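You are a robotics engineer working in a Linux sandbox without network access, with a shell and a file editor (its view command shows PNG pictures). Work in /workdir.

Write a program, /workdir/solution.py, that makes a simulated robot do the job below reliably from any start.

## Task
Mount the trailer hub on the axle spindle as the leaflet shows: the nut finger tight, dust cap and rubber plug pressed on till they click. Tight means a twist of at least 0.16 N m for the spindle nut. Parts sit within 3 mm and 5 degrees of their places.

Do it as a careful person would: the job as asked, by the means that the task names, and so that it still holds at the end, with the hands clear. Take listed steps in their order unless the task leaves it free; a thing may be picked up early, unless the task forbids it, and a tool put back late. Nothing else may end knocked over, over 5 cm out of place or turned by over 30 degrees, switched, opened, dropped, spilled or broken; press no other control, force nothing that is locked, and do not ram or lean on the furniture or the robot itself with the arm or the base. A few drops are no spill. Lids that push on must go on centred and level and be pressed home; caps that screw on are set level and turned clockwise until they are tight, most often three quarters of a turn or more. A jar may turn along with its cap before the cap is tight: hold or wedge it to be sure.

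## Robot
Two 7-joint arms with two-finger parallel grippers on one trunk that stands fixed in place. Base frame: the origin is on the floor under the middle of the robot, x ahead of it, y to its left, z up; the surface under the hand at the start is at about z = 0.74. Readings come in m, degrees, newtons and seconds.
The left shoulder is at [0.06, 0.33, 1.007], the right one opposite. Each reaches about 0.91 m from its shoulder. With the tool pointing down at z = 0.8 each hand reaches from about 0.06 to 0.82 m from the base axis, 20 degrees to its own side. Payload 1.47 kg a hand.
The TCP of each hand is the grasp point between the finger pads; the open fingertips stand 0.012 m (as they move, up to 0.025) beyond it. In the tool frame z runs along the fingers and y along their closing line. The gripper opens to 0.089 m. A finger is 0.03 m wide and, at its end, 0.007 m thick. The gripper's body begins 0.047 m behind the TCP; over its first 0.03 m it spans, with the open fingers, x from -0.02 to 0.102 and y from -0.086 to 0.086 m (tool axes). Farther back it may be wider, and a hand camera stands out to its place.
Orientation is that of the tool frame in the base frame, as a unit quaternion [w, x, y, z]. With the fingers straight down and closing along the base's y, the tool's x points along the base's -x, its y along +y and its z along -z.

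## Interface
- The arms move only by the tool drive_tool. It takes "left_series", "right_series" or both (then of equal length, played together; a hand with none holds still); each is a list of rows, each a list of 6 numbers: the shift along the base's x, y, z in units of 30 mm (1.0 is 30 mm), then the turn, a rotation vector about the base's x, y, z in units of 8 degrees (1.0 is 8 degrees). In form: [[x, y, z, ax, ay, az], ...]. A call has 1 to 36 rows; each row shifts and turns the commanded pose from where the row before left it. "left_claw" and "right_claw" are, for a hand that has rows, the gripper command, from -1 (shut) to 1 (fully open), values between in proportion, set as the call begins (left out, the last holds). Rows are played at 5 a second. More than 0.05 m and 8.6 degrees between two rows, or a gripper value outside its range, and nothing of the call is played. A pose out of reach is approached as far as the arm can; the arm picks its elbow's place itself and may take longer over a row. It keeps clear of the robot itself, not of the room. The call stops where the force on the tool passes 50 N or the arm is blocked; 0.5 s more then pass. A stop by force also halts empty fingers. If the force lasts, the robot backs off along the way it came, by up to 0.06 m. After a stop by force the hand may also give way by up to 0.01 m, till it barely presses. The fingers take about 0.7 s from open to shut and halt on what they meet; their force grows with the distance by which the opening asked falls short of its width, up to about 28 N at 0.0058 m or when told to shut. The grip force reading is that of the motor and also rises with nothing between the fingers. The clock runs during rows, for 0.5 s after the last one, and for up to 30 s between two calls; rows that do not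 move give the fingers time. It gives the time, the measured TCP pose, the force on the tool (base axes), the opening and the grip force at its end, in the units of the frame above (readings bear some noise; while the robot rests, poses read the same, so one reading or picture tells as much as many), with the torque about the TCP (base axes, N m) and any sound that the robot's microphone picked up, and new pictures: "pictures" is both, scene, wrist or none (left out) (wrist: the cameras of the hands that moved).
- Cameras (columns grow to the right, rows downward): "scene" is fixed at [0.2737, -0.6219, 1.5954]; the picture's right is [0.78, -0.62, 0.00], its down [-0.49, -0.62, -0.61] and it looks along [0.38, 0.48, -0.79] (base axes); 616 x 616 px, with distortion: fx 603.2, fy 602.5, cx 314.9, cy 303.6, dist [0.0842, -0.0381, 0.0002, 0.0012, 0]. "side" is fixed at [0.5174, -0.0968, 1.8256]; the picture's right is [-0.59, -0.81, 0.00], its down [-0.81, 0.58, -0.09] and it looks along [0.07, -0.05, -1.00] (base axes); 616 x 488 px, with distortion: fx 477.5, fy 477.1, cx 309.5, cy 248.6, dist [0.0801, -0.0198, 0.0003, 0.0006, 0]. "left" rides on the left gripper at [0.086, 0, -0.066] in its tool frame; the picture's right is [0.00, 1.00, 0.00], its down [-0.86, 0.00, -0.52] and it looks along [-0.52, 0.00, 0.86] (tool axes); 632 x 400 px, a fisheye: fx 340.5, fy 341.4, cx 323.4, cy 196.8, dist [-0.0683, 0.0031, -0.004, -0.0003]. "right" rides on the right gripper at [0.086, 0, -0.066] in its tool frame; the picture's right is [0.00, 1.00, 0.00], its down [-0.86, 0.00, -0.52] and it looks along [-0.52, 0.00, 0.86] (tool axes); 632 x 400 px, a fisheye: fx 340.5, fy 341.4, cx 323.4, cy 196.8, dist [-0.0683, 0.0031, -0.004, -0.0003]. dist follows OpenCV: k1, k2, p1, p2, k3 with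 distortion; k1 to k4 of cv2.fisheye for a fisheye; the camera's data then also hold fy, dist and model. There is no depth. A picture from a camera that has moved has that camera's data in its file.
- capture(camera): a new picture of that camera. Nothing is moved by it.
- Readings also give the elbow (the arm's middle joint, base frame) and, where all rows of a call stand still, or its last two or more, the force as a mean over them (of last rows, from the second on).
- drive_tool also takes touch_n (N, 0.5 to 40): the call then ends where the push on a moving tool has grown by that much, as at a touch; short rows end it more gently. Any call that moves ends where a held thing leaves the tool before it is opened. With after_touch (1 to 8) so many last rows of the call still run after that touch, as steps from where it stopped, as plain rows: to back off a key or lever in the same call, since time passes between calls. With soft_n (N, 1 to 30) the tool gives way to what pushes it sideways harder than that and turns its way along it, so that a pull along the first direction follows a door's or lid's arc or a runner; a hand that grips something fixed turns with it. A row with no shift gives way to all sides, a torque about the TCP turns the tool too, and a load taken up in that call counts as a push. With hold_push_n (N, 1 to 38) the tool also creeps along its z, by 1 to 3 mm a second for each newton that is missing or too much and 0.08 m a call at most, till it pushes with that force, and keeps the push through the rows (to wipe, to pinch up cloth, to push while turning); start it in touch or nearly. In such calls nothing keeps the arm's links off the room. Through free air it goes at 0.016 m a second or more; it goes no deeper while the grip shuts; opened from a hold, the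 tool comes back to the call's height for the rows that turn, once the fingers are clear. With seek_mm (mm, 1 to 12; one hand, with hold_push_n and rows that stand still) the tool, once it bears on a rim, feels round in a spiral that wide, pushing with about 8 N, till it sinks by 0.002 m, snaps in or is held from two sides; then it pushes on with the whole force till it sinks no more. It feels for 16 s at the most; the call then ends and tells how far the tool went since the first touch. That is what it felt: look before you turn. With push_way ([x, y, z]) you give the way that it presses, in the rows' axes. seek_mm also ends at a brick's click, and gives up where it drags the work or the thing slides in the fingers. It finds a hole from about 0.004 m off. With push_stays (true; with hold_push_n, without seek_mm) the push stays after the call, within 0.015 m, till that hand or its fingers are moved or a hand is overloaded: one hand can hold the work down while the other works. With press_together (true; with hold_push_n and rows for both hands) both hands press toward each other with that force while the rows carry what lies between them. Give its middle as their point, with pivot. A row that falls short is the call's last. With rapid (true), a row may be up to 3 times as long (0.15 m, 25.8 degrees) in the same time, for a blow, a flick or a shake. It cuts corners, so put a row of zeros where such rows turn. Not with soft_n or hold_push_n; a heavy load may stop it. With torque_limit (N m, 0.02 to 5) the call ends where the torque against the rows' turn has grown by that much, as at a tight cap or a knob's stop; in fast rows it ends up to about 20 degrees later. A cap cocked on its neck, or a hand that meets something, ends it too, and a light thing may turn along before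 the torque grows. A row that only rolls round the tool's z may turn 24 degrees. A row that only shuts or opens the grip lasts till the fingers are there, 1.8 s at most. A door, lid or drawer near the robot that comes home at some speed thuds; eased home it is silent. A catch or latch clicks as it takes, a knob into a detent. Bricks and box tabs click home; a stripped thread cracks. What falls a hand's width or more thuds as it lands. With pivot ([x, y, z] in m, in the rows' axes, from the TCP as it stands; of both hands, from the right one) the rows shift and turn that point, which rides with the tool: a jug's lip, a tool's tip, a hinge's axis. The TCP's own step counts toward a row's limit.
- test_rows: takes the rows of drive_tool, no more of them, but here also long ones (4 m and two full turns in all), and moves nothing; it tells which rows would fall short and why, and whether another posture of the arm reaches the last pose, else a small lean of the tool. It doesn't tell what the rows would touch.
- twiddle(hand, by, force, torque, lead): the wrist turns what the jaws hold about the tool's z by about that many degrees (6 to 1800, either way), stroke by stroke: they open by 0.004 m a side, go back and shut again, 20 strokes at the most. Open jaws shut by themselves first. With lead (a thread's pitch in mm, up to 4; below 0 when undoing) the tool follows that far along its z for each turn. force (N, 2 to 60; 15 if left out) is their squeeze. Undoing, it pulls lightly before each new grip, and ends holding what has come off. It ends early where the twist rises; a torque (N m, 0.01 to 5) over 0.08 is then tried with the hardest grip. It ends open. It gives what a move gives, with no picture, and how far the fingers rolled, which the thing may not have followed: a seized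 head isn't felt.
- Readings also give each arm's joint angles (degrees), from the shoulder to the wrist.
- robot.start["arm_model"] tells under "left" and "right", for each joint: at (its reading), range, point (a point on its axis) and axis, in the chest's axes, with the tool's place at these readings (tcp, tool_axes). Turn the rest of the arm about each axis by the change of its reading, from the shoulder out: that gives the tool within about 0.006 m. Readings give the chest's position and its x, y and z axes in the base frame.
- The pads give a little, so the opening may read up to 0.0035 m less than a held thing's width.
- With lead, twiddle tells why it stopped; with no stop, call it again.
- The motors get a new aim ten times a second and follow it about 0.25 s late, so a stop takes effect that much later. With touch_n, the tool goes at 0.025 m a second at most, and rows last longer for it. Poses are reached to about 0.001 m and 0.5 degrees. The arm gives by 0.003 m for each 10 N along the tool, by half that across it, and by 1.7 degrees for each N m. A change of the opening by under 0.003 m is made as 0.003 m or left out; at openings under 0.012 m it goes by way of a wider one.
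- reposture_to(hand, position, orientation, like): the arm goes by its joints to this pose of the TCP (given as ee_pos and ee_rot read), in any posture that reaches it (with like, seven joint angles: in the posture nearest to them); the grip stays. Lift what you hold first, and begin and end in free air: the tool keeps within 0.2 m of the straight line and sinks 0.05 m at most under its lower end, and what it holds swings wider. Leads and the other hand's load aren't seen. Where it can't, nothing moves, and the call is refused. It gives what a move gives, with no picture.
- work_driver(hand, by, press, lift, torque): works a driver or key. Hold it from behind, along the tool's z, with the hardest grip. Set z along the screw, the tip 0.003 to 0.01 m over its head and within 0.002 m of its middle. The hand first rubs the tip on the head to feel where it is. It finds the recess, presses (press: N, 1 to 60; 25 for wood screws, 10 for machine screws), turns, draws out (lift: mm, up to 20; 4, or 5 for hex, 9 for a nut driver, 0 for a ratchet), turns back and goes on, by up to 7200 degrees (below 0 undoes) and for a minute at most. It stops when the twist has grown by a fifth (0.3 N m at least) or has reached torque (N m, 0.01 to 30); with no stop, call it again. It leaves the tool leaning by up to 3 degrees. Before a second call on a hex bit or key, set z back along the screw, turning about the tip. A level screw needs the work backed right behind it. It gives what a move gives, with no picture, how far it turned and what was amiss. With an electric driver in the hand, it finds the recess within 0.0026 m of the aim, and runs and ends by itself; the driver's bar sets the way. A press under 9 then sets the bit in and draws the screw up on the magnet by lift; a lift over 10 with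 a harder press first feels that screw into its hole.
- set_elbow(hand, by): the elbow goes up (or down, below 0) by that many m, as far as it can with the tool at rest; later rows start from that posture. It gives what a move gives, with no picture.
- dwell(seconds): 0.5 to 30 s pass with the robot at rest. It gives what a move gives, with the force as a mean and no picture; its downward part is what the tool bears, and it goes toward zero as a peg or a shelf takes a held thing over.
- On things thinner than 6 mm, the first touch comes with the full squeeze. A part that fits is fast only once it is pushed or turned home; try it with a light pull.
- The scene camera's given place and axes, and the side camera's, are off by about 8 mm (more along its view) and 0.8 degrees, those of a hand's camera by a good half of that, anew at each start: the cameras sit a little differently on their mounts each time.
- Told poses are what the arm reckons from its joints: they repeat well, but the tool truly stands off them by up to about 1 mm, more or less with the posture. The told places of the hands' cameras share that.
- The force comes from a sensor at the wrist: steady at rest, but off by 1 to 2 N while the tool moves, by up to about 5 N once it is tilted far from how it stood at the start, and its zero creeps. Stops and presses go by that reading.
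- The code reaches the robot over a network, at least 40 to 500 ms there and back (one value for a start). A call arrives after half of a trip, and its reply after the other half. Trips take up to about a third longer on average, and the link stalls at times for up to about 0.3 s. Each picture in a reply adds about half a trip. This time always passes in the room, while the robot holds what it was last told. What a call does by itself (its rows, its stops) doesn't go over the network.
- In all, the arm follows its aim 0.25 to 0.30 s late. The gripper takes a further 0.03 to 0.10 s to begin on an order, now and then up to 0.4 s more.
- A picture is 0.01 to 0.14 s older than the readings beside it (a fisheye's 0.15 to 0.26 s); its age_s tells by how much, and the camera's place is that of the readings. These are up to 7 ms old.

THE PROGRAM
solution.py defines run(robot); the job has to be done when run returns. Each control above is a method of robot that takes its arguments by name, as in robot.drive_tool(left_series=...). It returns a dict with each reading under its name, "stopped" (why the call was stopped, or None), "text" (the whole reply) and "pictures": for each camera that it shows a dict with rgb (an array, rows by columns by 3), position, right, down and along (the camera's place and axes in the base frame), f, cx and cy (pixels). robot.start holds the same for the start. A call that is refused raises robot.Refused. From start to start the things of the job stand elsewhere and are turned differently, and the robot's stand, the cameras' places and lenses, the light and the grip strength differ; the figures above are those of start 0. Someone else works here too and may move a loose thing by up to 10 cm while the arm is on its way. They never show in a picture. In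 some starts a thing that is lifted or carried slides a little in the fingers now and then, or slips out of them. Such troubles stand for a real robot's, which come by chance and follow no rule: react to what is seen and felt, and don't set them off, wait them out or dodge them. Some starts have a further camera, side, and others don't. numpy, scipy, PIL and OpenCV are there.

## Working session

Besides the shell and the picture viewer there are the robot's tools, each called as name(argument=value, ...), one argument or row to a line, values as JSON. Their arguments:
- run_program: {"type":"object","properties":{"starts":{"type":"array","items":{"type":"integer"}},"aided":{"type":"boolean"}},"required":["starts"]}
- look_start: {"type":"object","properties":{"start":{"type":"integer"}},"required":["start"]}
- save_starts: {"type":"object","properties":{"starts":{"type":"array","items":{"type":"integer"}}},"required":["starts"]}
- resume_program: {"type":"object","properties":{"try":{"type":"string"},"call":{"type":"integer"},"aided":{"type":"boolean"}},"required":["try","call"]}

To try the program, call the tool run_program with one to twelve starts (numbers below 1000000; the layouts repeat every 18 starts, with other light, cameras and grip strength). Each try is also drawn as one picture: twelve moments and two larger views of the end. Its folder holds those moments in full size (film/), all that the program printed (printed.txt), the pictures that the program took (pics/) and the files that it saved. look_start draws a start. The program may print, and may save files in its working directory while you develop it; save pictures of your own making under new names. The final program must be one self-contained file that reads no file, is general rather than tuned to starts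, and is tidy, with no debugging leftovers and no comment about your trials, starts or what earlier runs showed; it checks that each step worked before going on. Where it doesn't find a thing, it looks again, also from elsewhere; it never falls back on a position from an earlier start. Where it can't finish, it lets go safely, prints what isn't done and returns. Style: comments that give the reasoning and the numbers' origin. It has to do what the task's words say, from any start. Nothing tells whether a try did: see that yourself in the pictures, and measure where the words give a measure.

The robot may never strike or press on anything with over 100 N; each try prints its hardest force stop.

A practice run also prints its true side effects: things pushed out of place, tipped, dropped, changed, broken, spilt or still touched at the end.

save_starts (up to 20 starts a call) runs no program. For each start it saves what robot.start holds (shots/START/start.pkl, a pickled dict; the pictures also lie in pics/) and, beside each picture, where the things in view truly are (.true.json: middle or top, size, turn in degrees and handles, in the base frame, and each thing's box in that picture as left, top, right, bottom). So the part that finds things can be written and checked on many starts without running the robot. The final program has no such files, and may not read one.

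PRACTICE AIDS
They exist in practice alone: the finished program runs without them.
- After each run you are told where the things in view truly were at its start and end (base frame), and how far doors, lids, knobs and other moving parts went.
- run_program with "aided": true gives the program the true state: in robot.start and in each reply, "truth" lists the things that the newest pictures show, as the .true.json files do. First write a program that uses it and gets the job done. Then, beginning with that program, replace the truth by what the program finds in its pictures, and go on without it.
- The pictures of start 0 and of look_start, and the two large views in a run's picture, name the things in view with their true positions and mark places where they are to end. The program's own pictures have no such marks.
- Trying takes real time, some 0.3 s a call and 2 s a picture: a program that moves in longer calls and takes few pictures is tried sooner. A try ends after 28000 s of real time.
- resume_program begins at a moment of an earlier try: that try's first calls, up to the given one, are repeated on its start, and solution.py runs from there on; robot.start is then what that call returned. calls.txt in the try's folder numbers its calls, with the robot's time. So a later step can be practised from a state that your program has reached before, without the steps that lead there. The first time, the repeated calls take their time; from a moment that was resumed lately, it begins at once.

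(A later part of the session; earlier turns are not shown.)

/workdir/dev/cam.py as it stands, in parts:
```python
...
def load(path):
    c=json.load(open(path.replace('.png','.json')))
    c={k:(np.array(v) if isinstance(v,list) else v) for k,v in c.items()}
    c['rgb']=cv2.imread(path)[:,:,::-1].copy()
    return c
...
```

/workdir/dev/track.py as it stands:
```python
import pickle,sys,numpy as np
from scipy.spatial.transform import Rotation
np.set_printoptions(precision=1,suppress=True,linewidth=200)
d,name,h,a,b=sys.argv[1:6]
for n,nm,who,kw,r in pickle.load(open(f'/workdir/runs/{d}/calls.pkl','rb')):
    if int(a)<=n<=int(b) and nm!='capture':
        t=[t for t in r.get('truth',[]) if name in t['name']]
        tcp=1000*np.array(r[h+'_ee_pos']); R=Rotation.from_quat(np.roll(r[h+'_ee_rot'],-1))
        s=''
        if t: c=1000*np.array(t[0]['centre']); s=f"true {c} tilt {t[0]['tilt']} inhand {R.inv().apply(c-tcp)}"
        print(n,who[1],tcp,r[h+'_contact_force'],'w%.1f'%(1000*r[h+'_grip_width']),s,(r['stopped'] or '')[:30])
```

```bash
        self.offset = arm.offset_of(fit.place)


EOF
python3 - <<'EOF'
d=open('/workdir/src/d_bench.py').read()
d=d.replace('''    """Where a loose part lies: the middle of its underside, and its yaw (see yaw_of)."""
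    place: np.ndarray
    yaw: float
''','''    """Where a loose part lies: the middle of its underside, its yaw (see yaw_of), and its shape as it lies."""
    place: np.ndarray
    yaw: float
    shape: Part
''')
i=d.index('    def update('); j=d.index('    def leaflet_height(')
d=d[:i]+'''    def update(self, views, centre, half, fallen=()):
        """Look for the loose parts around a centre; returns those that were seen.

        Those that may have fallen are also sought upside down, and on the plate and the rest.
        """
        for view in views:
            for x, y, radius, top in self.stack():
                rim = np.array([x, y]) + radius * heading(np.arange(0, 360, 20))
                view.hide(np.r_[at_height(rim, top), at_height(rim, max(top - 60, self.table))])
        plan_at = cache(lambda z: Plan(views, centre, half, z))
        plan, finds = plan_at(self.table + PLATE_TOP), []
        for part in PARTS[len(self.mounted):]:
            known = self.loose.get(part)
            if known and not plan.at(np.pad(plan.seen[25:-25, 25:-25], 25), known.place[:2]):
                continue  # where it lay is not in view, so there is no ground to think it elsewhere
            levels = {self.table: True, **({known.place[2]: True} if known else {})}
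            shapes = {part, known.shape if known else part}
            if part is WASHER:
                levels[self.table + REST_TOP] = True
            if part in fallen:
                shapes.add(UPSIDE_DOWN.get(part, part))
                levels[self.table + PLATE_TOP] = apart(plan.xy, self.spindle) < PLATE_HALF + 15
                if self.rest:
                    levels[self.table + REST_BASE] = apart(plan.xy, self.rest.place) < 45
            for shape in shapes:
                for z, where in levels.items():
                    score = np.where(where, likeness(shape, lambda height: plan_at(z + height)), -1)
                    finds.append((part, shape, z, score))
        # One ring can pass for another, so the best fit claims its ground first. The hub, whose bore
        # looks like several parts, comes before all, and then the parts that lie where they lay.
        seen, taken = [], self.leaflet_height(plan.xy) > self.table
        while finds:
            peaks = [plan.best(np.where(taken, -1, score)) for *_, score in finds]
            ranks = [score + (score > self.SURE) * (2 * (part is HUB) + self.lies_at(part, xy))
                     for (score, xy), (part, *_) in zip(peaks, finds)]
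            (score, xy), (part, shape, z, _) = max(zip(ranks, peaks, finds), key=lambda entry: entry[0])[1:]
            if score < self.SURE:
                break
            place = at_height(xy, z)
            note("seen", part.name, shape is part, place, score) if not self.lies_at(part, xy) else 0
            self.loose[part] = Lying(place, yaw_of(part, views, place), shape)
            if z == self.table + REST_TOP:
                self.rest = self.loose[part]
            seen.append(part)
            taken |= apart(plan.xy, place) < part.radius + 10
            finds = [find for find in finds if find[0] is not part]
        return seen

    def lies_at(self, part, xy):
        return part in self.loose and apart(self.loose[part].place, xy) < 8

'''+d[j:]
i=d.index('    def carry_height(')
d=d[:i]+'''    def high(self):
        """The height at which whatever moves over the table clears all on it."""
        return max(top for *_, top in self.stack()) + 15

    def low(self):
        """The height that clears the loose things, wherever someone may have pushed them."""
        return max([self.table + REST_TOP] + [lying.place[2] + lying.shape.height for lying in self.loose.values()]) + 15


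'''
open('/workdir/src/d_bench.py','w').write(d)
a=open('/workdir/src/a_head.py').read().replace('replace\n\nimport','replace\nfrom functools import cache\n\nimport'); open('/workdir/src/a_head.py','w').write(a)
EOF
cat > src/e_plan.py <<'EOF'
# ---------------------------------------------------------------- choosing hands and poses

class Planner:
    """Weighs reach, the last joint's range and the room round the hand."""

    def __init__(self, bench, arms):
        self.bench, self.arms = bench, arms

    def best_pose(self, hold, place, yaws, things):
        """The cost and pose that bring a hold to a place with most room and reach to spare."""
        arm, best = hold.arm, (np.inf, None)
        hand = np.concatenate(hand_blocks(hold.shape.width + ROOM))
        things = things[apart(things, place) < 220]
        for yaw in yaws:
            turn = arm.turn_for(place, yaw)
            pose = hold.pose_for(place, arm.yaw_for(place, turn))
            spare = min(arm.spare_reach(pose), arm.spare_reach(hold.over(pose, self.bench.high())))
            cost = abs(turn - 180) / 60 + max(20 - spare, 0) / 10
            if Arm.TURNS[0] <= turn <= Arm.TURNS[1] and spare >= 0 and cost < best[0]:
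                gap = self.bench.clearance(pose[:3] + tool_axes(*pose[3:]).apply(hand), things)
                cost += max(16 - gap, 0) ** 2 / 10
                if gap > 3 and cost < best[0]:
                    best = cost, pose
        return best

    def grasp(self, arm, part, shape, pitch, z):
        """The hold on a part that lies at height z."""
        # A leaning finger takes the part near its lower corner, and that stays off the table.
        corner = 8 * np.sign(pitch)
        bite = max(shape.bite, self.bench.table + 1 + corner * np.sin(np.radians(pitch)) - z)
        offset = (corner, 0, fingertip(shape.squeeze)) + tool_axes(0, pitch).inv().apply((0, 0, -bite))
        return Hold(arm, part, shape, offset, pitch)

    def ways_to_pick(self, part, mounted=None):
        """(cost, hold, pose) for each hand and pitch that can take the part where it lies."""
        lying, things = self.bench.loose[part], self.bench.obstacles(part, mounted)
        if part is NUT:  # by its flats
            turns = np.arange(30, 360, 60)
        elif part is HUB:  # between its studs
            turns = np.arange(45, 360, 90)
        elif lying is self.bench.rest:  # beside the ridge
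            turns = (0, -10, 10, -20, 20, 180, 170, 190, 160, 200)
        else:
            turns = np.arange(0, 360, 10)
        for arm in self.arms:
            for pitch, price in ((0, 0), (-10, 3), (10, 6), (-20, 8), (20, 14), (-30, 14), (-40, 20)):
                hold = self.grasp(arm, part, lying.shape, pitch, lying.place[2])
                cost, pose = self.best_pose(hold, lying.place, lying.yaw + np.array(turns), things)
                if pose is not None:
                    hold.yaw = pose[3] - lying.yaw
                    yield cost + price, hold, pose

    def way_onto_spindle(self, hold):
        part, arm, bench = hold.part, hold.arm, self.bench
        if arm.spindle is None or hold.shape is not part or abs(hold.pitch) > (0 if part is NUT else 15):
            return np.inf, None
        # The leaflet shows the studs on the plate's diagonals.
        yaws = bench.plate_yaw + 45 + hold.yaw + np.arange(0, 360, 90) if part is HUB else np.arange(0, 360, 10)
        things = np.array([thing for other in bench.loose if other is not part for thing in bench.outline(other)])
        return self.best_pose(hold, arm.spindle + (0, 0, max(part.seat, 46 if part is HUB else 80)), yaws, things.reshape(-1, 4))

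    def way_to_free_spot(self, hold):
        """A pose that sets the part down nearby in the open, in easy reach of a hand that reaches the spindle."""
        bench, radius = self.bench, hold.part.radius
        things, spots = bench.obstacles(hold.part, bench.mounted + [HUB]), cells(AREA[0], (38, 78), 20.0).reshape(-1, 2)
        room = (apart(spots[:, None], things) - things[:, 2]).min(1) - radius
        inside = np.array([cv2.pointPolygonTest(bench.top, tuple(spot), True) for spot in spots]) - radius
        reach = np.min([abs(apart(spots, arm.shoulder) - 480) for arm in self.arms if self.above(arm) is not None], 0)
        costs = (apart(spots, hold.place()) + 10 * np.maximum(70 - room, 0) + 4 * np.maximum(100 - inside, 0)
                 + 20 * np.maximum(reach - 150, 0))
        fit = (room > 12) & (inside > 5) & (bench.leaflet_height(spots, margin=radius + 60) == bench.table)
        for spot in spots[fit][np.argsort(costs[fit])]:
            pose = self.best_pose(hold, at_height(spot, bench.table), np.arange(0, 360, 15), things)[1]
            if pose is not None:
                return pose
        raise Trouble(f"there is no free spot to set the {hold.part.name} down")

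    def choose(self, part):
        """The best hold and pose to take a part; one that cannot go straight onto the spindle costs more."""
        ways = [(cost + min(self.way_onto_spindle(hold)[0], 20), hold, pose) for cost, hold, pose in self.ways_to_pick(part)]
        if not ways:
            raise Trouble(f"no hand can get at the {part.name}")
        return min(ways, key=lambda way: way[0])[1:]

    def above(self, arm):
        """The pose with upright fingers over the spindle, if this arm reaches it with all parts on."""
        if arm.spindle is not None:
            pose = np.r_[arm.spindle + (0, 0, PLUG.seat + PLUG.height + 27), arm.yaw_for(arm.spindle, 180), 0]
            if arm.spare_reach(pose) > 0:
                return arm.within_reach(np.r_[pose[:2], self.bench.high() + 25, pose[3:]])
        return None

    def way_over_table(self, hold, goal):
        """The poses by which a part is carried to above a goal.

        It stays low, where it cannot fall far, till the stack or the leaflet is in the way.
        """
        bench, start = self.bench, np.r_[hold.arm.pose[:4], hold.pitch]
        z, body, things = max(bench.low(), hold.place()[2]), hold.body(), bench.obstacles(hold.part)
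        path = np.linspace(hold.over(start, z), hold.over(goal, z), 40)
        for k, pose in enumerate(path):
            if bench.clearance(pose[:3] + tool_axes(*pose[3:]).apply(body), things) < 12:
                turning, z = path[max(k - 1, 0)], max(z, bench.high())
                return [path[0], turning][:2 * bool(k)] + [hold.over(turning, z), hold.over(goal, z)]
        return [path[0], path[-1]]


EOF
python3 - <<'EOF'
import sys; sys.path.insert(0,'/workdir/dev')
from sub import sub
d=open('/workdir/src/d_bench.py').read()
i=d.index('    def obstacles('); j=d.index('    def clearance(')
d=d[:i]+'''    def outline(self, part):
        """A loose part as upright cylinders."""
        lying = self.loose[part]
        x, y, z = lying.place
        if lying.shape is not HUB:
            return [(x, y, lying.shape.radius, z + lying.shape.height)]
        studs = lying.place[:2] + STUD_CIRCLE * heading(lying.yaw + np.arange(0, 360, 90))
        return [(*xy, 8, z + STUD_TOP) for xy in studs] + [(x, y, 64, z + 45), (x, y, 29, z + HUB.height)]

    def obstacles(self, but=None, mounted=None):
        """All that stands on the table, as upright cylinders, except the part that is to be taken."""
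        bolts = self.spindle[:2] + 78 * heading(self.plate_yaw + np.arange(45, 360, 90))
        things = self.stack(mounted) + [(*self.spindle[:2], PLATE_HALF + 3, self.table + PLATE_TOP)]
        things += [(*xy, 21, self.table + PLATE_TOP) for xy in bolts] + [(*xy, 9, self.table + 14) for xy in bolts]
        for part in self.loose:
            things += self.outline(part) if part is not but else self.outline(part)[:4] if part is HUB else []
        if self.rest and self.rest is not self.loose.get(but):
            things += [(*self.rest.place[:2], 52, self.table + REST_BASE), (*self.rest.place[:2], 32, self.table + REST_TOP)]
        return np.array(things)

'''+d[j:]
open('/workdir/src/d_bench.py','w').write(d)
sub('a_head.py','''# Where parts are sought''','''ROOM = 18  # the fingers come down this much wider than the part

# Where parts are sought''')
EOF
rm src/e_job.py; cat > src/f_job.py <<'EOF'
# ---------------------------------------------------------------- the job

# Views that cover one arm's half of the table: x, y (to its own side), z, turn, pitch. At pitch -25
# the camera looks about straight down; the others give the calibration its different angles.
SURVEY = ((420, 200, 1000, 45, 0), (500, 250, 980, 100, 0), (360, 480, 980, 150, -25), (620, 480, 980, 165, -25),
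          (620, 120, 980, 190, -25), (380, 140, 980, 190, -25), (550, 280, 960, 185, 12), (500, 350, 980, 270, 0))
PARK = (340, 440, 1040, 180, 0)

# Heights of the underside below which a part has got past what it could rest on too early: the
# spindle's tip or shoulder, the seal (for the hub), the nut (retainer) or the hub's rim (cap).
CAUGHT = {SEAL: 100, LARGE: 100, HUB: 50.5, SMALL: 122, WASHER: 133, NUT: 141, RETAINER: 137.5, CAP: 121, PLUG: 162}


class Job:
    def __init__(self, robot):
        self.arms = [Arm(robot, "right"), Arm(robot, "left")]
        self.bench = self.planner = self.hold = None
        self.fallen = set()     # parts that may lie any way up
        self.play = {}          # how far each mounted part sits off the spindle's axis

    # ---- getting to know the bench

    def other(self, arm):
        return self.arms[1 - self.arms.index(arm)]

    def station(self, arm, x, y, z, turn, pitch):
        place = np.array([x, arm.side * y, z], float)
        return np.r_[place, arm.yaw_for(place, turn), pitch]

    def lift_clear(self, arm):
        if self.bench:
            arm.rise(self.bench.high() + 25)

    def park(self, arm):
        goal = self.station(arm, *PARK)
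        if np.abs(goal - arm.pose).max() > 5:
            self.lift_clear(arm)
            arm.move(goal)

    def use(self, arm):
        """Get the other arm out of the way, and this one over all that stands on the table."""
        self.park(self.other(arm))
        self.lift_clear(arm)

    def sweep(self, arm):
        self.use(arm)
        views = []
        for station in SURVEY:
            arm.move(self.station(arm, *station), Arm.FULL_OPENING)
            views.append(arm.look())
        return views

    def look_round(self, arm, place, z, turns):
        """Views of a place from the sides that the last joint gives, the nearest side first."""
        views = []
        for turn in turns[::1 if arm.turn_for(arm.pose, arm.pose[3]) < 180 else -1]:
            arm.move(arm.within_reach(np.r_[place[:2], z, arm.yaw_for(place, turn), 0]), Arm.FULL_OPENING)
            views.append(arm.look())
        return views

    def survey(self):
        views, heights = [], []
        for arm in self.arms:
            own = self.sweep(arm)
            arm.mount, height = calibrate(own, 740.0)
            views += own
            heights.append(height)
        self.bench = Bench(views, np.mean(heights))
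        self.planner = Planner(self.bench, self.arms)
        for arm in self.arms[::-1]:
            if arm.spare_reach(np.r_[self.bench.spindle + (0, 0, SPINDLE_TOP + 30), 0, 0]) > -35:
                self.sight_spindle(arm)

    def sight_spindle(self, arm):
        """Measure the spindle's tip with this arm, whose reckoning is off by up to 1 mm in its own way.

        The views go round the tip by the last joint alone, so the camera's error cancels in their
        mean. What each is off from the mean is that error, just where a held part will be.
        """
        self.use(arm)
        arm.spindle = self.bench.spindle.copy()
        if self.planner.above(arm) is not None:
            arm.spindle[2] = self.touch(arm, arm.spindle + (0, 0, SPINDLE_TOP)) - SPINDLE_TOP
            self.lift_clear(arm)
        views = self.look_round(arm, arm.spindle, arm.spindle[2] + SPINDLE_TOP + 30, (45, 135, 225, 315))
        fits = [trace([view], arm.spindle, [(SPINDLE_TIP_RADIUS, SPINDLE_TOP)]) for view in views]
        if min(fit.share for fit in fits) < 0.3:
            raise Trouble("the spindle's tip is not seen well")
        arm.spindle = np.mean([fit.place for fit in fits], 0)
        errors = [view.told_axes @ (arm.spindle - fit.place) for view, fit in zip(views, fits)]
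        note("spindle", arm.name, self.bench.spindle, arm.spindle, np.mean(errors, 0), np.std(errors, 0), min(fit.share for fit in fits))
        arm.mount = arm.mount + np.r_[np.mean(errors, 0), 0, 0, 0]

    def touch(self, arm, top):
        """Come down on a top with shut fingers; returns its height."""
        tips = (0, 0, fingertip(0))
        arm.move(self.planner.above(arm), opening=0)
        arm.settle(top + (0, 0, 6), tips)
        if not arm.lower(11, touch=4, stride=1):
            raise Trouble("nothing is felt on the spindle")
        return arm.point(tips)[2]

    def search(self, part):
        """Look for a part all over the table, first with the hand nearer to where it was."""
        bench, views = self.bench, []
        bench.loose.pop(part, None)
        for arm in sorted(self.arms, key=lambda arm: abs(arm.pose[1])):
            views += self.sweep(arm)
            if part in bench.update(views, *AREA, self.fallen):
                return True
        return False

    # ---- handling

    def approach(self, part):
        """Go over a part and look at it and round it, till all lies as was thought."""
        bench = self.bench
        for _ in range(4):
            hold, pose = self.planner.choose(part)
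            note("choose", part.name, hold.arm.name, pose)
            arm, before = hold.arm, dict(bench.loose)
            self.use(arm)
            arm.move(hold.over(pose, bench.high()), hold.shape.width + ROOM)
            view = arm.look()
            if part not in bench.update([view], before[part].place, 150, self.fallen):
                del bench.loose[part]
                raise Trouble(f"the {part.name} is no longer where it was")
            if all(bench.lies_at(other, lying.place) and bench.loose[other].shape is lying.shape
                   for other, lying in before.items()):
                return hold, pose[3], view
        raise Trouble(f"the {part.name} does not lie still")

    def pick(self, part):
        hold, yaw, view = self.approach(part)
        arm, shape, place = hold.arm, hold.shape, self.bench.loose[part].place
        hover = np.array([0, 0, shape.height - shape.bite + 18])
        arm.move(hold.pose_for(place + hover, yaw))
        views = [view, arm.look()]
        fit = trace(views, place, shape.circles[:1 if part is NUT else 2], sink=1)
        note("traced", place, fit.place, fit.share)
        if fit.share < 0.3:
            raise Trouble(f"the {part.name} is no longer where it was")
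        place = at_height(fit.place, place[2])
        if part in (NUT, HUB):
            step = 60 if part is NUT else 90
            yaw += (yaw_of(part, views, place) + hold.yaw - yaw + step / 2) % step - step / 2
            arm.move(hold.pose_for(place + hover, yaw))
        arm.settle(place + hover - (0, 0, 12), hold.offset)
        try:
            if arm.lower(hold.place()[2] - place[2]):
                if hold.place()[2] > place[2] + 2.5:
                    raise Trouble(f"the fingers met something on their way down to the {part.name}")
                arm.play([[0, 0, 0.7, 0, 0, 0]])  # off the table again
            arm.grip(shape.squeeze)
            hold.offset = arm.offset_of(place) * (1, 0, 1)  # the fingers centre it
            hold.measure()
        except Trouble:
            arm.grip(shape.width + ROOM)
            raise
        self.hold = hold
        del self.bench.loose[part]

    def carry(self, goal):
        for pose in self.planner.way_over_table(self.hold, goal):
            self.hold.arm.move(pose, stride=25)

    def let_go(self):
        hold, self.hold = self.hold, None
        hold.arm.grip(hold.shape.width + 12)

    def set_down(self):
        hold, bench = self.hold, self.bench
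        pose = self.planner.way_to_free_spot(hold)
        note("spot", pose)
        self.carry(pose)
        hold.arm.move(hold.over(pose, bench.table + 25), stride=25)
        hold.arm.lower(25 + 10)  # on to the touch: the hub's weight stretches the arm by 5 mm
        bench.loose[hold.part] = Lying(at_height(hold.place(), bench.table), hold.arm.pose[3] - hold.yaw, hold.shape)
        self.let_go()

    def turn_over(self):
        """Pass a part that is upside down to the other hand, which takes it from the other end.

        The hands point at each other across the robot's front, rolled so that their fingers mesh.
        """
        hold, part = self.hold, self.hold.part
        giver, taker = hold.arm, self.other(hold.arm)
        taken = self.planner.grasp(taker, part, part, 0, np.inf)
        taken.offset += (0, 0, 2)  # a shallower bite keeps the fingertips apart
        meeting = np.array([450, 0, self.bench.high() + 100])
        self.park(giver)
        taker.grip(part.width + 24)
        for arm, offset, roll in ((giver, hold.offset, 45), (taker, taken.offset + (0, 0, 50 - part.height), -45)):
            axes = Rotation.from_euler("zxy", [arm.side * 90, arm.side * 90, roll], degrees=True)
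            arm.swing(meeting - axes.apply(offset), axes)
        for share in (0.8, 1):
            gap = hold.place() - taker.point(taken.offset - (0, 0, part.height))
            taker.play([np.r_[gap * (1, share, 1) / 5, 0, 0, 0]] * 5)
        taker.grip(part.squeeze)
        note("handover", taker.opening, taker.grip_force, taker.force, giver.force)
        self.let_go()
        self.hold = taken
        giver.play([[0, giver.side * 20, 0, 0, 0, 0]] * 4)
        for arm in (giver, taker):
            pose = self.station(arm, *PARK)
            arm.swing(pose[:3], tool_axes(*pose[3:]))

    def fetch(self, part):
        """Get a part into a hand that can put it on; returns the pose for that."""
        for _ in range(4):
            self.pick(part)
            pose = self.planner.way_onto_spindle(self.hold)[1]
            if pose is not None:
                return pose
            if self.hold.shape is not part and abs(self.hold.pitch) < 5:
                self.turn_over()
            self.set_down()
        raise Trouble(f"no hand can bring the {part.name} to the spindle")

    # ---- mounting

    def put_on(self, pose):
        hold, bench = self.hold, self.bench
        arm, part = hold.arm, hold.part
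        self.carry(pose)
        hold.measure()
        # The cap goes on the hub and the plug in the cap, wherever their play has left these.
        foot = arm.spindle + self.play.get({CAP: HUB, PLUG: CAP}.get(part), 0)
        if abs(hold.pitch - arm.pose[4]) > 2:
            arm.move(hold.over(hold.pose_for(foot, pose[3]), bench.high()))
        arm.settle(at_height(foot, bench.high() - 11), hold.offset)
        note("settled", hold.place() - foot)
        for attempt in range(3):
            if attempt == 2:
                arm.play(np.zeros((10, 6)), hold_push_n=6, seek_mm=4, push_way=[0, 0, -1])
                arm.play([[0, 0, 4, 0, 0, 0]])  # takes the push off: the arm gives 0.7 mm a newton
            # The palm, 47 mm behind the TCP, would meet the spindle's tip before the seal and the
            # large bearing are home, so these slide down the last 3 cm by themselves.
            arm.lower(min(hold.place()[2] - foot[2] - part.seat + 8, arm.pose[2] + 44 - foot[2] - SPINDLE_TOP))
            note("lowered", hold.place() - foot, arm.force)
            if hold.place()[2] - foot[2] > CAUGHT[part]:
                hold.measure()  # it may have slid down in the fingers
            if hold.place()[2] - foot[2] < CAUGHT[part]:
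                return self.let_go()
        raise Trouble(f"the {part.name} does not go on")

    def inspect(self, part, arm):
        """Where the part is on the spindle, seen from two sides; None if it is not there."""
        self.use(arm)
        views = self.look_round(arm, arm.spindle, self.bench.high() + 25, (90, 270))
        circles = part.circles[:1 if part is NUT else 2]
        fits = [trace(views, arm.spindle + (0, 0, part.seat + dz), circles, sink=2, lean=3, reach=4) for dz in (0, 4, 8, 12)]
        fit = max(fits, key=lambda fit: fit.share)
        note("inspect", part.name, fit.place - arm.spindle - (0, 0, part.seat), np.degrees(np.arccos(fit.axis[2])), np.array([f.share for f in fits]))
        return fit if fit.share > 0.25 else None

    def tighten(self, arm):
        """Run the nut down and twist it to 0.25 N m, half as much again as the task's 0.16."""
        tips = (0, 0, fingertip(NUT.width))
        for _ in range(6):
            # Two turns of 1.5 mm a call; the fingertips follow the nut but stay off the washer.
            stop = arm.call("twiddle", hand=arm.name, by=720, force=20, torque=0.25, lead=1.5)
            note("twiddle", arm.point(tips) - arm.spindle, stop)
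            if "rose to the torque" in (stop or ""):
                return
            arm.lower(min(arm.point(tips)[2] - arm.spindle[2] - NUT.seat - 6, 3))
        raise Trouble("the nut does not get tight")

    def press(self, part, arm, place):
        """Press the cap or the plug on, in steps of about 3.4 N, till it has clicked and 25 N have borne on it."""
        self.touch(arm, place + (0, 0, part.height))
        before, clicked = arm.force.copy(), False
        for _ in range(13):
            # The tool gives sideways by 0.15 mm a newton, which is taken back lest it drag the part.
            arm.play([[*(0.15 * (arm.force - before)[:2]), -1.5, 0, 0, 0]] * 2)
            clicked |= "snap" in arm.text
            note("press", arm.pose[:3] - arm.spindle, arm.force - before) if "snap" in arm.text else 0
            if clicked and (arm.force - before)[2] > 25:
                return
        if not clicked:
            raise Trouble(f"the {part.name} does not click")

    def finish(self, part, arm):
        """Make a part fast and check that it sits in its place."""
        if part is NUT:
            self.tighten(arm)
        arm = arm if self.planner.above(arm) is not None else self.other(arm)
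        fit = self.inspect(part, arm)
        if fit is None:
            raise Trouble(f"the {part.name} is not seen on the spindle")
        off = fit.place - arm.spindle - (0, 0, part.seat)
        if part in (CAP, PLUG):
            self.press(part, arm, fit.place)
        self.play[part] = off * (1, 1, 0)
        self.bench.mounted.append(part)

    def mount(self, part):
        for _ in range(6):
            try:
                if self.hold:
                    self.set_down()
                if part is HUB:
                    self.make_room()
                if part not in self.bench.loose and not self.search(part):
                    break
                pose = self.fetch(part)
                arm = self.hold.arm
                self.put_on(pose)
                return self.finish(part, arm)
            except Trouble as trouble:
                note("TROUBLE", trouble)
                if isinstance(trouble, Lost) and self.hold:
                    self.fallen.add(self.hold.part)
                    self.let_go()
        raise Trouble(f"the {part.name} could not be mounted")

    def make_room(self):
        """Move the parts that the mounted hub would shut in."""
        for part in PARTS[PARTS.index(HUB) + 1:]:
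            if part in self.bench.loose and min([way[0] for way in self.planner.ways_to_pick(part, PARTS[:3])] + [99]) > 12:
                self.pick(part)
                self.set_down()


def run(robot):
    job = Job(robot)
    try:
        job.survey()
        for part in PARTS:
            job.mount(part)
        print("Done.")
    except Trouble as trouble:
        print("Not done:", trouble)
    if job.hold:
        job.set_down()
    for arm in job.arms:
        job.park(arm)
EOF
dev/build.sh; python3 - <<'EOF'
from scipy.spatial.transform import Rotation
import numpy as np
for side in (1,-1):
  for roll in (45,-45): print(side,roll,Rotation.from_euler("zxy",[side*90,side*90,roll],degrees=True).as_matrix().T.round(2).tolist())
EOF
```

```text
1198 solution.py
1 45 [[0.71, 0.0, 0.71], [-0.71, -0.0, 0.71], [0.0, -1.0, 0.0]]
1 -45 [[-0.71, 0.0, 0.71], [-0.71, -0.0, -0.71], [-0.0, -1.0, 0.0]]
-1 45 [[0.71, -0.0, 0.71], [0.71, -0.0, -0.71], [0.0, 1.0, 0.0]]
-1 -45 [[-0.71, -0.0, 0.71], [0.71, -0.0, 0.71], [-0.0, 1.0, 0.0]]
```

run_program(
  starts=[127,131,134],
  aided=true,
)

```text
start 127: the program ran to its end; ended at 810 s after 406 calls; force stops 0; side effects: none; picture: runs/019_start127/film.png
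truly, at the start (base frame, m): grease seal middle [0.676, -0.284, 0.744], turned -28.0 degrees; large bearing middle [0.437, 0.216, 0.748], turned 11.0 degrees; trailer hub middle [0.628, 0.269, 0.778], turned -168.0 degrees; small bearing middle [0.701, -0.175, 0.747], turned 97.0 degrees; thrust washer middle [0.602, -0.128, 0.762], turned -63.0 degrees; nut retainer middle [0.551, -0.388, 0.745], turned -125.0 degrees; spindle nut middle [0.574, 0.15, 0.747], turned 78.0 degrees; dust cap middle [0.437, -0.245, 0.76], turned 127.0 degrees; grease plug middle [0.436, 0.056, 0.746], turned -142.0 degrees
truly, at the end (base frame, m): grease seal middle [0.61, 0.02, 0.789], turned 4.0 degrees; large bearing middle [0.61, 0.02, 0.802], turned 4.0 degrees; trailer hub middle [0.609, 0.02, 0.824], turned -179.0 degrees; small bearing middle [0.61, 0.02, 0.855], turned 117.0 degrees; thrust washer middle [0.61, 0.021, 0.864], turned -59.0 degrees; nut retainer middle [0.609, 0.02, 0.877], turned -84.0 degrees; spindle nut middle [0.61, 0.02, 0.873], turned 148.0 degrees; dust cap middle [0.609, 0.02, 0.877], turned 148.0 degrees; grease plug middle [0.606, 0.022, 0.903], turned -130.0 degrees
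Not done: the rubber plug could not be mounted
406 calls; ['360 TROUBLE the rubber plug does not click', '365 TROUBLE the left arm does not get to where it should', '370 TROUBLE the left arm does not get to where it should']

start 131: the program ran to its end; ended at 621 s after 376 calls; force stops 0; side effects: none; picture: runs/019_start131/film.png
truly, at the start (base frame, m): grease seal middle [0.445, -0.435, 0.744], turned -138.0 degrees; large bearing middle [0.444, 0.071, 0.748], turned 151.0 degrees; trailer hub middle [0.604, 0.121, 0.778], turned -128.0 degrees; small bearing middle [0.635, -0.234, 0.747], turned -20.0 degrees; thrust washer middle [0.586, -0.355, 0.762], turned -104.0 degrees; nut retainer middle [0.465, -0.539, 0.745], turned 152.0 degrees; spindle nut middle [0.438, 0.31, 0.747], turned 27.0 degrees; dust cap middle [0.439, -0.254, 0.76], turned 34.0 degrees; grease plug middle [0.608, -0.013, 0.746], turned 58.0 degrees
truly, at the end (base frame, m): grease seal middle [0.51, -0.13, 0.789], turned -87.0 degrees; large bearing middle [0.51, -0.13, 0.802], turned 119.0 degrees; trailer hub middle [0.509, -0.13, 0.824], turned -176.0 degrees; small bearing middle [0.51, -0.13, 0.855], turned -10.0 degrees; thrust washer middle [0.51, -0.13, 0.864], turned -84.0 degrees; nut retainer middle [0.465, -0.539, 0.745], turned 152.0 degrees; spindle nut middle [0.501, 0.03, 0.747], turned 0.0 degrees; dust cap middle [0.439, -0.254, 0.76], turned 34.0 degrees; grease plug middle [0.608, -0.013, 0.746], turned 58.0 degrees; washer rest middle [0.586, -0.355, 0.75], turned -104.0 degrees
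Not done: the nut could not be mounted
376 calls; ['226 TROUBLE a part slipped out of the left hand', '264 TROUBLE the left arm does not get to where it should', '290 TROUBLE the left arm does not get to where it should', '316 TROUBLE the left arm does not get to where it should', '342 TROUBLE the left arm does not get to where it should', '368 TROUBLE the left arm does not get to where it should']

start 134: the program ran to its end; ended at 512 s after 309 calls; force stops 0; side effects: none; picture: runs/019_start134/film.png
truly, at the start (base frame, m): grease seal middle [0.507, -0.142, 0.744], turned -142.0 degrees; large bearing middle [0.749, 0.367, 0.748], turned -140.0 degrees; trailer hub middle [0.683, 0.193, 0.778], turned 12.0 degrees; small bearing middle [0.632, -0.133, 0.747], turned 47.0 degrees; thrust washer middle [0.583, -0.257, 0.762], turned -55.0 degrees; nut retainer middle [0.589, -0.434, 0.745], turned -97.0 degrees; spindle nut middle [0.55, 0.221, 0.747], turned 84.0 degrees; dust cap middle [0.463, -0.301, 0.76], turned -30.0 degrees; grease plug middle [0.569, 0.093, 0.746], turned 23.0 degrees; washer rest middle [0.583, -0.257, 0.75], turned -55.0 degrees
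truly, at the end (base frame, m): grease seal middle [0.66, -0.03, 0.789], turned -134.0 degrees; large bearing middle [0.66, -0.03, 0.802], turned -166.0 degrees; trailer hub middle [0.661, -0.03, 0.824], turned -1.0 degrees; small bearing middle [0.66, -0.03, 0.856], turned 165.0 degrees; thrust washer middle [0.683, -0.134, 0.741], turned 55.0 degrees; nut retainer middle [0.589, -0.434, 0.745], turned -97.0 degrees; spindle nut middle [0.55, 0.221, 0.747], turned 84.0 degrees; dust cap middle [0.463, -0.301, 0.76], turned -30.0 degrees; grease plug middle [0.569, 0.093, 0.746], turned 23.0 degrees; washer rest middle [0.583, -0.257, 0.75], turned -55.0 degrees
Not done: the washer could not be mounted
309 calls; ['147 TROUBLE the hub is not in the hand', '223 TROUBLE a part slipped out of the right hand', '252 TROUBLE the washer is not in the hand', '265 TROUBLE a part slipped out of the right hand', '280 TROUBLE the washer is not in the hand', '293 TROUBLE the washer is not in the hand']
```

```bash
cd /workdir; grep -hE "spindle|inspect" runs/019_start1{27,31,34}/log.txt | cut -c1-150; sed -n '/choose rubber/,$p' runs/019_start127/log.txt | cut -c1-170 | head -24; python3 dev/track.py 019_start127 plug left 325 345 | cut -c1-150 | tail -12
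```

```text
49 spindle left [609.75  20.25 740.32] [610.14  20.52 739.64] [-0.24 -0.65 -0.39] [0.17 0.11 0.07] 0.67
66 spindle right [609.75  20.25 740.32] [608.73  20.89 739.74] [-0.22 -0.66 -0.4 ] [0.14 0.1  0.06] 0.82
94 inspect grease seal [-0.05  0.03 -0.2 ] 0.54 [0.63 0.5  0.51 0.46]
122 inspect large bearing [ 0.62 -0.31  0.47] 1.15 [0.65 0.65 0.54 0.49]
150 inspect hub [-0.13  0.14 -0.07] 0.15 [0.85 0.84 0.46 0.34]
178 inspect small bearing [-0.43 -0.    0.3 ] 0.80 [0.72 0.55 0.51 0.51]
205 inspect washer [ 0.09 -0.4   1.34] 1.31 [0.5  0.49 0.35 0.42]
241 inspect nut [-0.13 -0.26  7.67] 0.54 [0.54 0.68 0.9  0.63]
269 inspect nut retainer [-0.64  0.05 -1.23] 0.06 [0.67 0.64 0.39 0.33]
296 inspect dust cap [-1.4   0.69  0.17] 1.50 [0.76 0.56 0.53 0.35]
341 inspect rubber plug [-3.38  1.44  0.2 ] 5.27 [0.85 0.62 0.43 0.44]
END grease seal [610  20 789] t0; large bearing [610  20 802] t0; trailer hub [609  20 824] t0; small bearing [610  20 855] t0; thrust washer [610  21
49 spindle left [ 508.25 -130.75  739.2 ] [ 509.86 -130.18  740.24] [-0.3   0.28  0.17] [0.21 0.19 0.12] 0.65
66 spindle right [ 508.25 -130.75  739.2 ] [ 508.93 -130.65  739.24] [-0.43  0.81  0.49] [0.16 0.1  0.06] 0.77
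94 inspect grease seal [-0.23  0.37  1.83] 0.90 [0.62 0.64 0.47 0.45]
121 inspect large bearing [0.23 0.43 1.43] 1.34 [0.58 0.57 0.44 0.45]
156 inspect hub [-0.11  0.9   0.96] 0.03 [0.77 0.78 0.54 0.24]
184 inspect small bearing [-0.26 -0.17  0.9 ] 0.25 [0.79 0.65 0.47 0.45]
211 inspect washer [-0.04 -0.14  0.86] 1.51 [0.53 0.51 0.43 0.43]
   DROP at [0.4367, 0.3102, 0.8238] [0.3395, -0.4405, 1.0401]: grease seal [ 510 -130  789] t0; large bearing [ 510 -130  802] t0; trailer hub [ 509 -
END grease seal [ 510 -130  789] t0; large bearing [ 510 -130  802] t0; trailer hub [ 509 -130  824] t0; small bearing [ 510 -130  855] t0; thrust was
42 spindle left [659.75 -29.25 739.67] [660.22 -29.84 739.67] [ 0.26 -0.3  -0.18] [0.3  0.33 0.2 ] 0.73
59 spindle right [659.75 -29.25 739.67] [659.55 -28.66 739.54] [0.11 0.07 0.04] [0.19 0.16 0.1 ] 0.80
87 inspect grease seal [0.04 0.07 1.05] 0.75 [0.7  0.71 0.53 0.42]
116 inspect large bearing [0.14 0.3  0.89] 0.52 [0.6  0.6  0.45 0.41]
180 inspect hub [0.86 0.5  1.09] 0.25 [0.83 0.81 0.32 0.33]
207 inspect small bearing [0.3  0.41 0.64] 0.63 [0.77 0.76 0.47 0.41]
   DROP at [0.3406, 0.4412, 1.0391] [0.6488, -0.0617, 0.9283]: grease seal [660 -30 789] t0; large bearing [660 -30 802] t0; trailer hub [661 -30 824]
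   DROP at [0.3406, 0.4412, 1.0392] [0.6663, -0.1289, 0.77]: grease seal [660 -30 789] t0; large bearing [660 -30 802] t0; trailer hub [661 -30 824] t
END grease seal [660 -30 789] t0; large bearing [660 -30 802] t0; trailer hub [661 -30 824] t0; small bearing [660 -30 856] t0; thrust washer [ 683 -1
310 choose rubber plug left [435.5   56.5  769.09 140.     0.  ]
318 traced [438.    55.   740.32] [437.32  55.1  740.05] 0.63
325 held rubber plug 30.80 7.70 [-0.49  0.19  0.  ] 0.42
330 free -1.67 -1.22 0.43
330 held rubber plug 31.30 9.50 [-0.07 -0.44  0.  ] 0.47
334 settled [ -0.97  -0.03 162.18]
335 lowered [ -0.18  -0.12 157.37] [-0.5  0.3  0.7]
341 inspect rubber plug [-3.38  1.44  0.2 ] 5.27 [0.85 0.62 0.43 0.44]
360 TROUBLE the rubber plug does not click
365 TROUBLE the left arm does not get to where it should
370 TROUBLE the left arm does not get to where it should
END grease seal [610  20 789] t0; large bearing [610  20 802] t0; trailer hub [609  20 824] t0; small bearing [610  20 855] t0; thrust washer [610  21 864] t0; nut retain
332 play [609.7  19.7 937.2] [-0.3, 0.0, 0.5] w31.3 true [607.  21. 914.] tilt 0 inhand [-3.   0.3 23.2] 
333 play [610.1  20.8 933.7] [-0.3, 0.2, 0.5] w31.3 true [608.  22. 910.] tilt 0 inhand [-2.5  0.1 23.7] 
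334 play [608.5  20.4 931.3] [-0.3, 0.5, -0.2] w31.3 true [606.  22. 908.] tilt 0 inhand [-3.  -0.1 23.3] 
335 play [609.2  20.4 926.5] [-0.5, 0.3, 0.7] w31.3 true [607.  21. 903.] tilt 2 inhand [-2.3  0.6 23.5] stopped in row 5 (left hand): 
336 play [609.2  20.4 926.5] [-0.4, -0.2, 0.5] w42.8 true [607.  21. 903.] tilt 6 inhand [-2.3  0.6 23.5] 
337 play [608.7  20.3 939.3] [-0.4, 0.1, 0.4] w42.8 true [607.  21. 903.] tilt 6 inhand [-2.   0.3 36.3] 
338 play [610.3  20.5 937.4] [-0.3, -0.2, 0.1] w88.8 true [607.  21. 903.] tilt 6 inhand [ 1.3  3.1 34.4] 
340 play [610.5  20.6 937.5] [-0.2, 0.1, 0.4] w88.8 true [607.  21. 903.] tilt 6 inhand [-1.2 -3.2 34.5] 
342 play [610.9  20.5 938.2] [-0.4, 0.2, 0.4] w0.0 true [607.  21. 903.] tilt 6 inhand [-3.7  1.5 35.2] 
343 play [606.2  22.2 937.8] [-0.3, 0.3, 0.5] w0.0 true [607.  21. 903.] tilt 6 inhand [ 1.2  0.7 34.8] 
344 play [606.8  21.9 938.6] [-0.6, 0.5, 0.4] w0.0 true [607.  21. 903.] tilt 6 inhand [ 0.5  0.7 35.6] 
345 play [606.6  21.8 938.6] [-0.4, 0.4, 0.2] w0.0 true [607.  21. 903.] tilt 6 inhand [ 0.7  0.5 35.6] 
```

```bash
cd /workdir; sed -n '/choose nut/,$p' runs/019_start131/log.txt | cut -c1-190 | head -22;  python3 - <<'EOF'
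import pickle
for d,a,b in (('019_start131',257,266),('019_start127',359,363)):
  for n,name,who,kw,r in pickle.load(open(f'runs/{d}/calls.pkl','rb')):
    if a<=n<=b and name=='drive_tool': print(n,who[2:5],r['left_ee_pos'],r['left_joint angles'],r['text'].split('chest axes')[-1][60:260].replace('\n','/'))
EOF
sed -n '/choose hub/,$p' runs/019_start134/log.txt | cut -c1-160 | grep -vE "traced|free|spot" | head -50
```

```text
211 choose nut left [437.5  309.5  768.19 177.27   0.  ]
216 traced [437.  310.  739.2] [437.39 309.94 739.58] 0.98
224 held nut 26.70 27.90 [-0.35  0.05 -0.  ] 0.92
   225 [play<move] stopped in row 5 (left hand): the held thing left the tool; the commanded pose is now the measured one
   DROP at [0.4367, 0.3102, 0.8238] [0.3395, -0.4405, 1.0401]: grease seal [ 510 -130  789] t0; large bearing [ 510 -130  802] t0; trailer hub [ 509 -130  824] t0; small bearing [ 510 -130  
226 TROUBLE a part slipped out of the left hand
244 seen nut True [438.5 309.5 739.2] 0.78
244 choose nut left [438.5  309.5  768.19 177.73   0.  ]
248 traced [438.  310.  739.2] [437.91 309.9  739.49] 1.00
256 held nut 26.70 27.30 [-0.48 -0.06 -0.  ] 0.98
   260 [play<move] left hand out of reach, approached as far as the arm can: row 4 (row 4: joint 1 at its end (1 is at the shoulder); short by 0.023 m and 2.0 degrees)
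   261 [play<move] left hand out of reach, approached as far as the arm can: row 1 (row 1: joint 1 at its end (1 is at the shoulder); short by 0.023 m and 2.0 degrees)
   262 [play<move] left hand out of reach, approached as far as the arm can: row 1 (row 1: joint 1 at its end (1 is at the shoulder); short by 0.023 m and 2.0 degrees)
   263 [play<move] left hand out of reach, approached as far as the arm can: row 1 (row 1: joint 1 at its end (1 is at the shoulder); short by 0.023 m and 2.0 degrees)
   264 [play<move] left hand out of reach, approached as far as the arm can: row 1 (row 1: joint 1 at its end (1 is at the shoulder); short by 0.023 m and 2.0 degrees)
264 TROUBLE the left arm does not get to where it should
264 spot [500.34  29.73 768.2  150.     0.  ]
269 choose nut left [500.56  28.97 768.19 149.98   0.  ]
274 traced [501.06  28.47 739.2 ] [500.68  28.88 739.  ] 1.00
282 held nut 26.70 27.20 [-0.34  0.08 -0.  ] 0.92
   286 [play<move] left hand out of reach, approached as far as the arm can: row 4 (row 4: joint 1 at its end (1 is at the shoulder); short by 0.024 m and 3.0 degrees)
   287 [play<move] left hand out of reach, approached as far as the arm can: row 1 (row 1: joint 1 at its end (1 is at the shoulder); short by 0.023 m and 3.0 degrees)
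257 ['move', 'carry', 'put_on'] [0.4384, 0.3101, 0.8244] [80.3, -11.8, -78.4, 145.9, -19.2, 38.3, 15.0] 
258 ['move', 'carry', 'put_on'] [0.4908, -0.0177, 0.8238] [168.9, -43.4, -120.2, 105.0, -44.2, 58.2, 29.4] 
259 ['move', 'carry', 'put_on'] [0.4923, -0.0178, 0.9328] [165.5, -35.7, -112.4, 97.9, -35.2, 70.8, 24.1] 
260 ['move', 'carry', 'put_on'] [0.5027, -0.0857, 0.9324] [175.6, -65.6, -91.1, 79.2, -65.4, 93.7, 30.3] 
261 ['move', 'carry', 'put_on'] [0.5026, -0.0856, 0.9325] [175.5, -65.5, -91.1, 79.3, -65.4, 93.6, 30.2] 
262 ['move', 'carry', 'put_on'] [0.5026, -0.0855, 0.9325] [175.5, -65.5, -91.1, 79.3, -65.4, 93.6, 30.2] 
263 ['move', 'carry', 'put_on'] [0.5026, -0.0855, 0.9325] [175.5, -65.5, -91.1, 79.3, -65.4, 93.6, 30.2] 
264 ['move', 'carry', 'put_on'] [0.5026, -0.0855, 0.9325] [175.5, -65.5, -91.1, 79.3, -65.4, 93.6, 30.2] 
265 ['move', 'carry', 'set_down'] [0.5033, -0.085, 0.9321] [174.8, -65.5, -90.9, 80.2, -65.7, 92.8, 30.5] 
266 ['move', 'carry', 'set_down'] [0.4997, 0.0297, 0.9327] [151.0, -63.2, -84.4, 100.7, -62.7, 90.1, 43.2] 
359 ['press', 'finish', 'mount'] [0.6058, 0.0222, 0.9344] [38.0, 31.4, -11.8, 80.6, 6.8, 66.6, -3.7] 
360 ['press', 'finish', 'mount'] [0.6057, 0.0222, 0.9344] [38.1, 31.1, -11.8, 81.0, 6.8, 66.2, -3.6] 
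361 ['move', 'rise', 'lift_clear'] [0.6057, 0.0223, 0.9344] [38.1, 31.1, -11.8, 81.1, 6.8, 66.2, -3.7] 
362 ['move', 'rise', 'lift_clear'] [0.6056, 0.0223, 0.9345] [38.1, 31.0, -11.8, 81.2, 6.7, 66.2, -3.6] 
363 ['move', 'rise', 'lift_clear'] [0.6055, 0.0224, 0.9345] [38.1, 30.9, -11.7, 81.3, 6.7, 66.1, -3.5] , 1.0]]
132 choose hub left [687.28 195.14 814.02 189.56 -10.  ]
147 TROUBLE the hub is not in the hand
147 choose hub left [687.75 194.77 814.02 191.67 -10.  ]
151 seen hub True [647.5  249.5  739.67] 0.61
151 choose hub left [651.32 249.78 814.02 184.13 -10.  ]
163 held hub 55.90 27.60 [-1.66 -0.06 -0.29] 0.67
168 held hub 55.90 27.70 [-0.67  0.25 -0.13] 0.67
172 settled [ -0.32   0.35 153.46]
173 lowered [ 0.13  0.   45.85] [ -1.4  -0.4 -11.8]
180 inspect hub [0.86 0.5  1.09] 0.25 [0.83 0.81 0.32 0.33]
180 choose small bearing right [ 680.02 -369.23  770.93 -180.      0.  ]
191 held small bearing 43.20 27.50 [-0.81 -1.52 -0.  ] 0.82
196 held small bearing 43.20 27.60 [ 1.05  0.14 -0.  ] 0.69
200 settled [ -0.18   0.38 153.93]
201 lowered [  0.32  -0.32 115.63] [0.1 0.6 0.3]
207 inspect small bearing [0.3  0.41 0.64] 0.63 [0.77 0.76 0.47 0.41]
207 choose washer right [ 582.52 -254.73  783.29 -164.      0.  ]
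218 held washer 37.30 26.90 [-0.58 -1.24  0.  ] 0.78
   222 [play<move] heard: thud / stopped in row 4 (right hand): the held thing left the tool; the commanded pose is now the measured one
   DROP at [0.3406, 0.4412, 1.0391] [0.6488, -0.0617, 0.9283]: grease seal [660 -30 789] t0; large bearing [660 -30 802] t0; trailer hub [661 -30 824] t0; small
223 TROUBLE a part slipped out of the right hand
240 seen washer True [ 664.5  -133.5   739.67] 0.67
240 choose washer right [ 663.75 -129.97  767.69 -258.     10.  ]
252 TROUBLE the washer is not in the hand
252 choose washer right [ 665.   -131.4   767.69 -270.     10.  ]
   263 [play<grip] stopped in row 2 (right hand): the held thing left the tool; the commanded pose is now the measured one
   DROP at [0.3406, 0.4412, 1.0392] [0.6663, -0.1289, 0.77]: grease seal [660 -30 789] t0; large bearing [660 -30 802] t0; trailer hub [661 -30 824] t0; small b
265 TROUBLE a part slipped out of the right hand
265 choose washer right [ 666.5  -129.9   767.69 -270.     10.  ]
268 seen washer True [ 676.   -134.    739.67] 0.62
268 choose washer right [ 676.   -130.4   767.69 -270.     10.  ]
280 TROUBLE the washer is not in the hand
280 choose washer right [ 676.5  -129.9   767.69 -270.     10.  ]
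293 TROUBLE the washer is not in the hand
293 choose washer right [ 681.5  -129.43  767.69 -278.     10.  ]
306 TROUBLE the washer is not in the hand
END grease seal [660 -30 789] t0; large bearing [660 -30 802] t0; trailer hub [661 -30 824] t0; small bearing [660 -30 856] t0; thrust washer [ 683 -134  741] t
```

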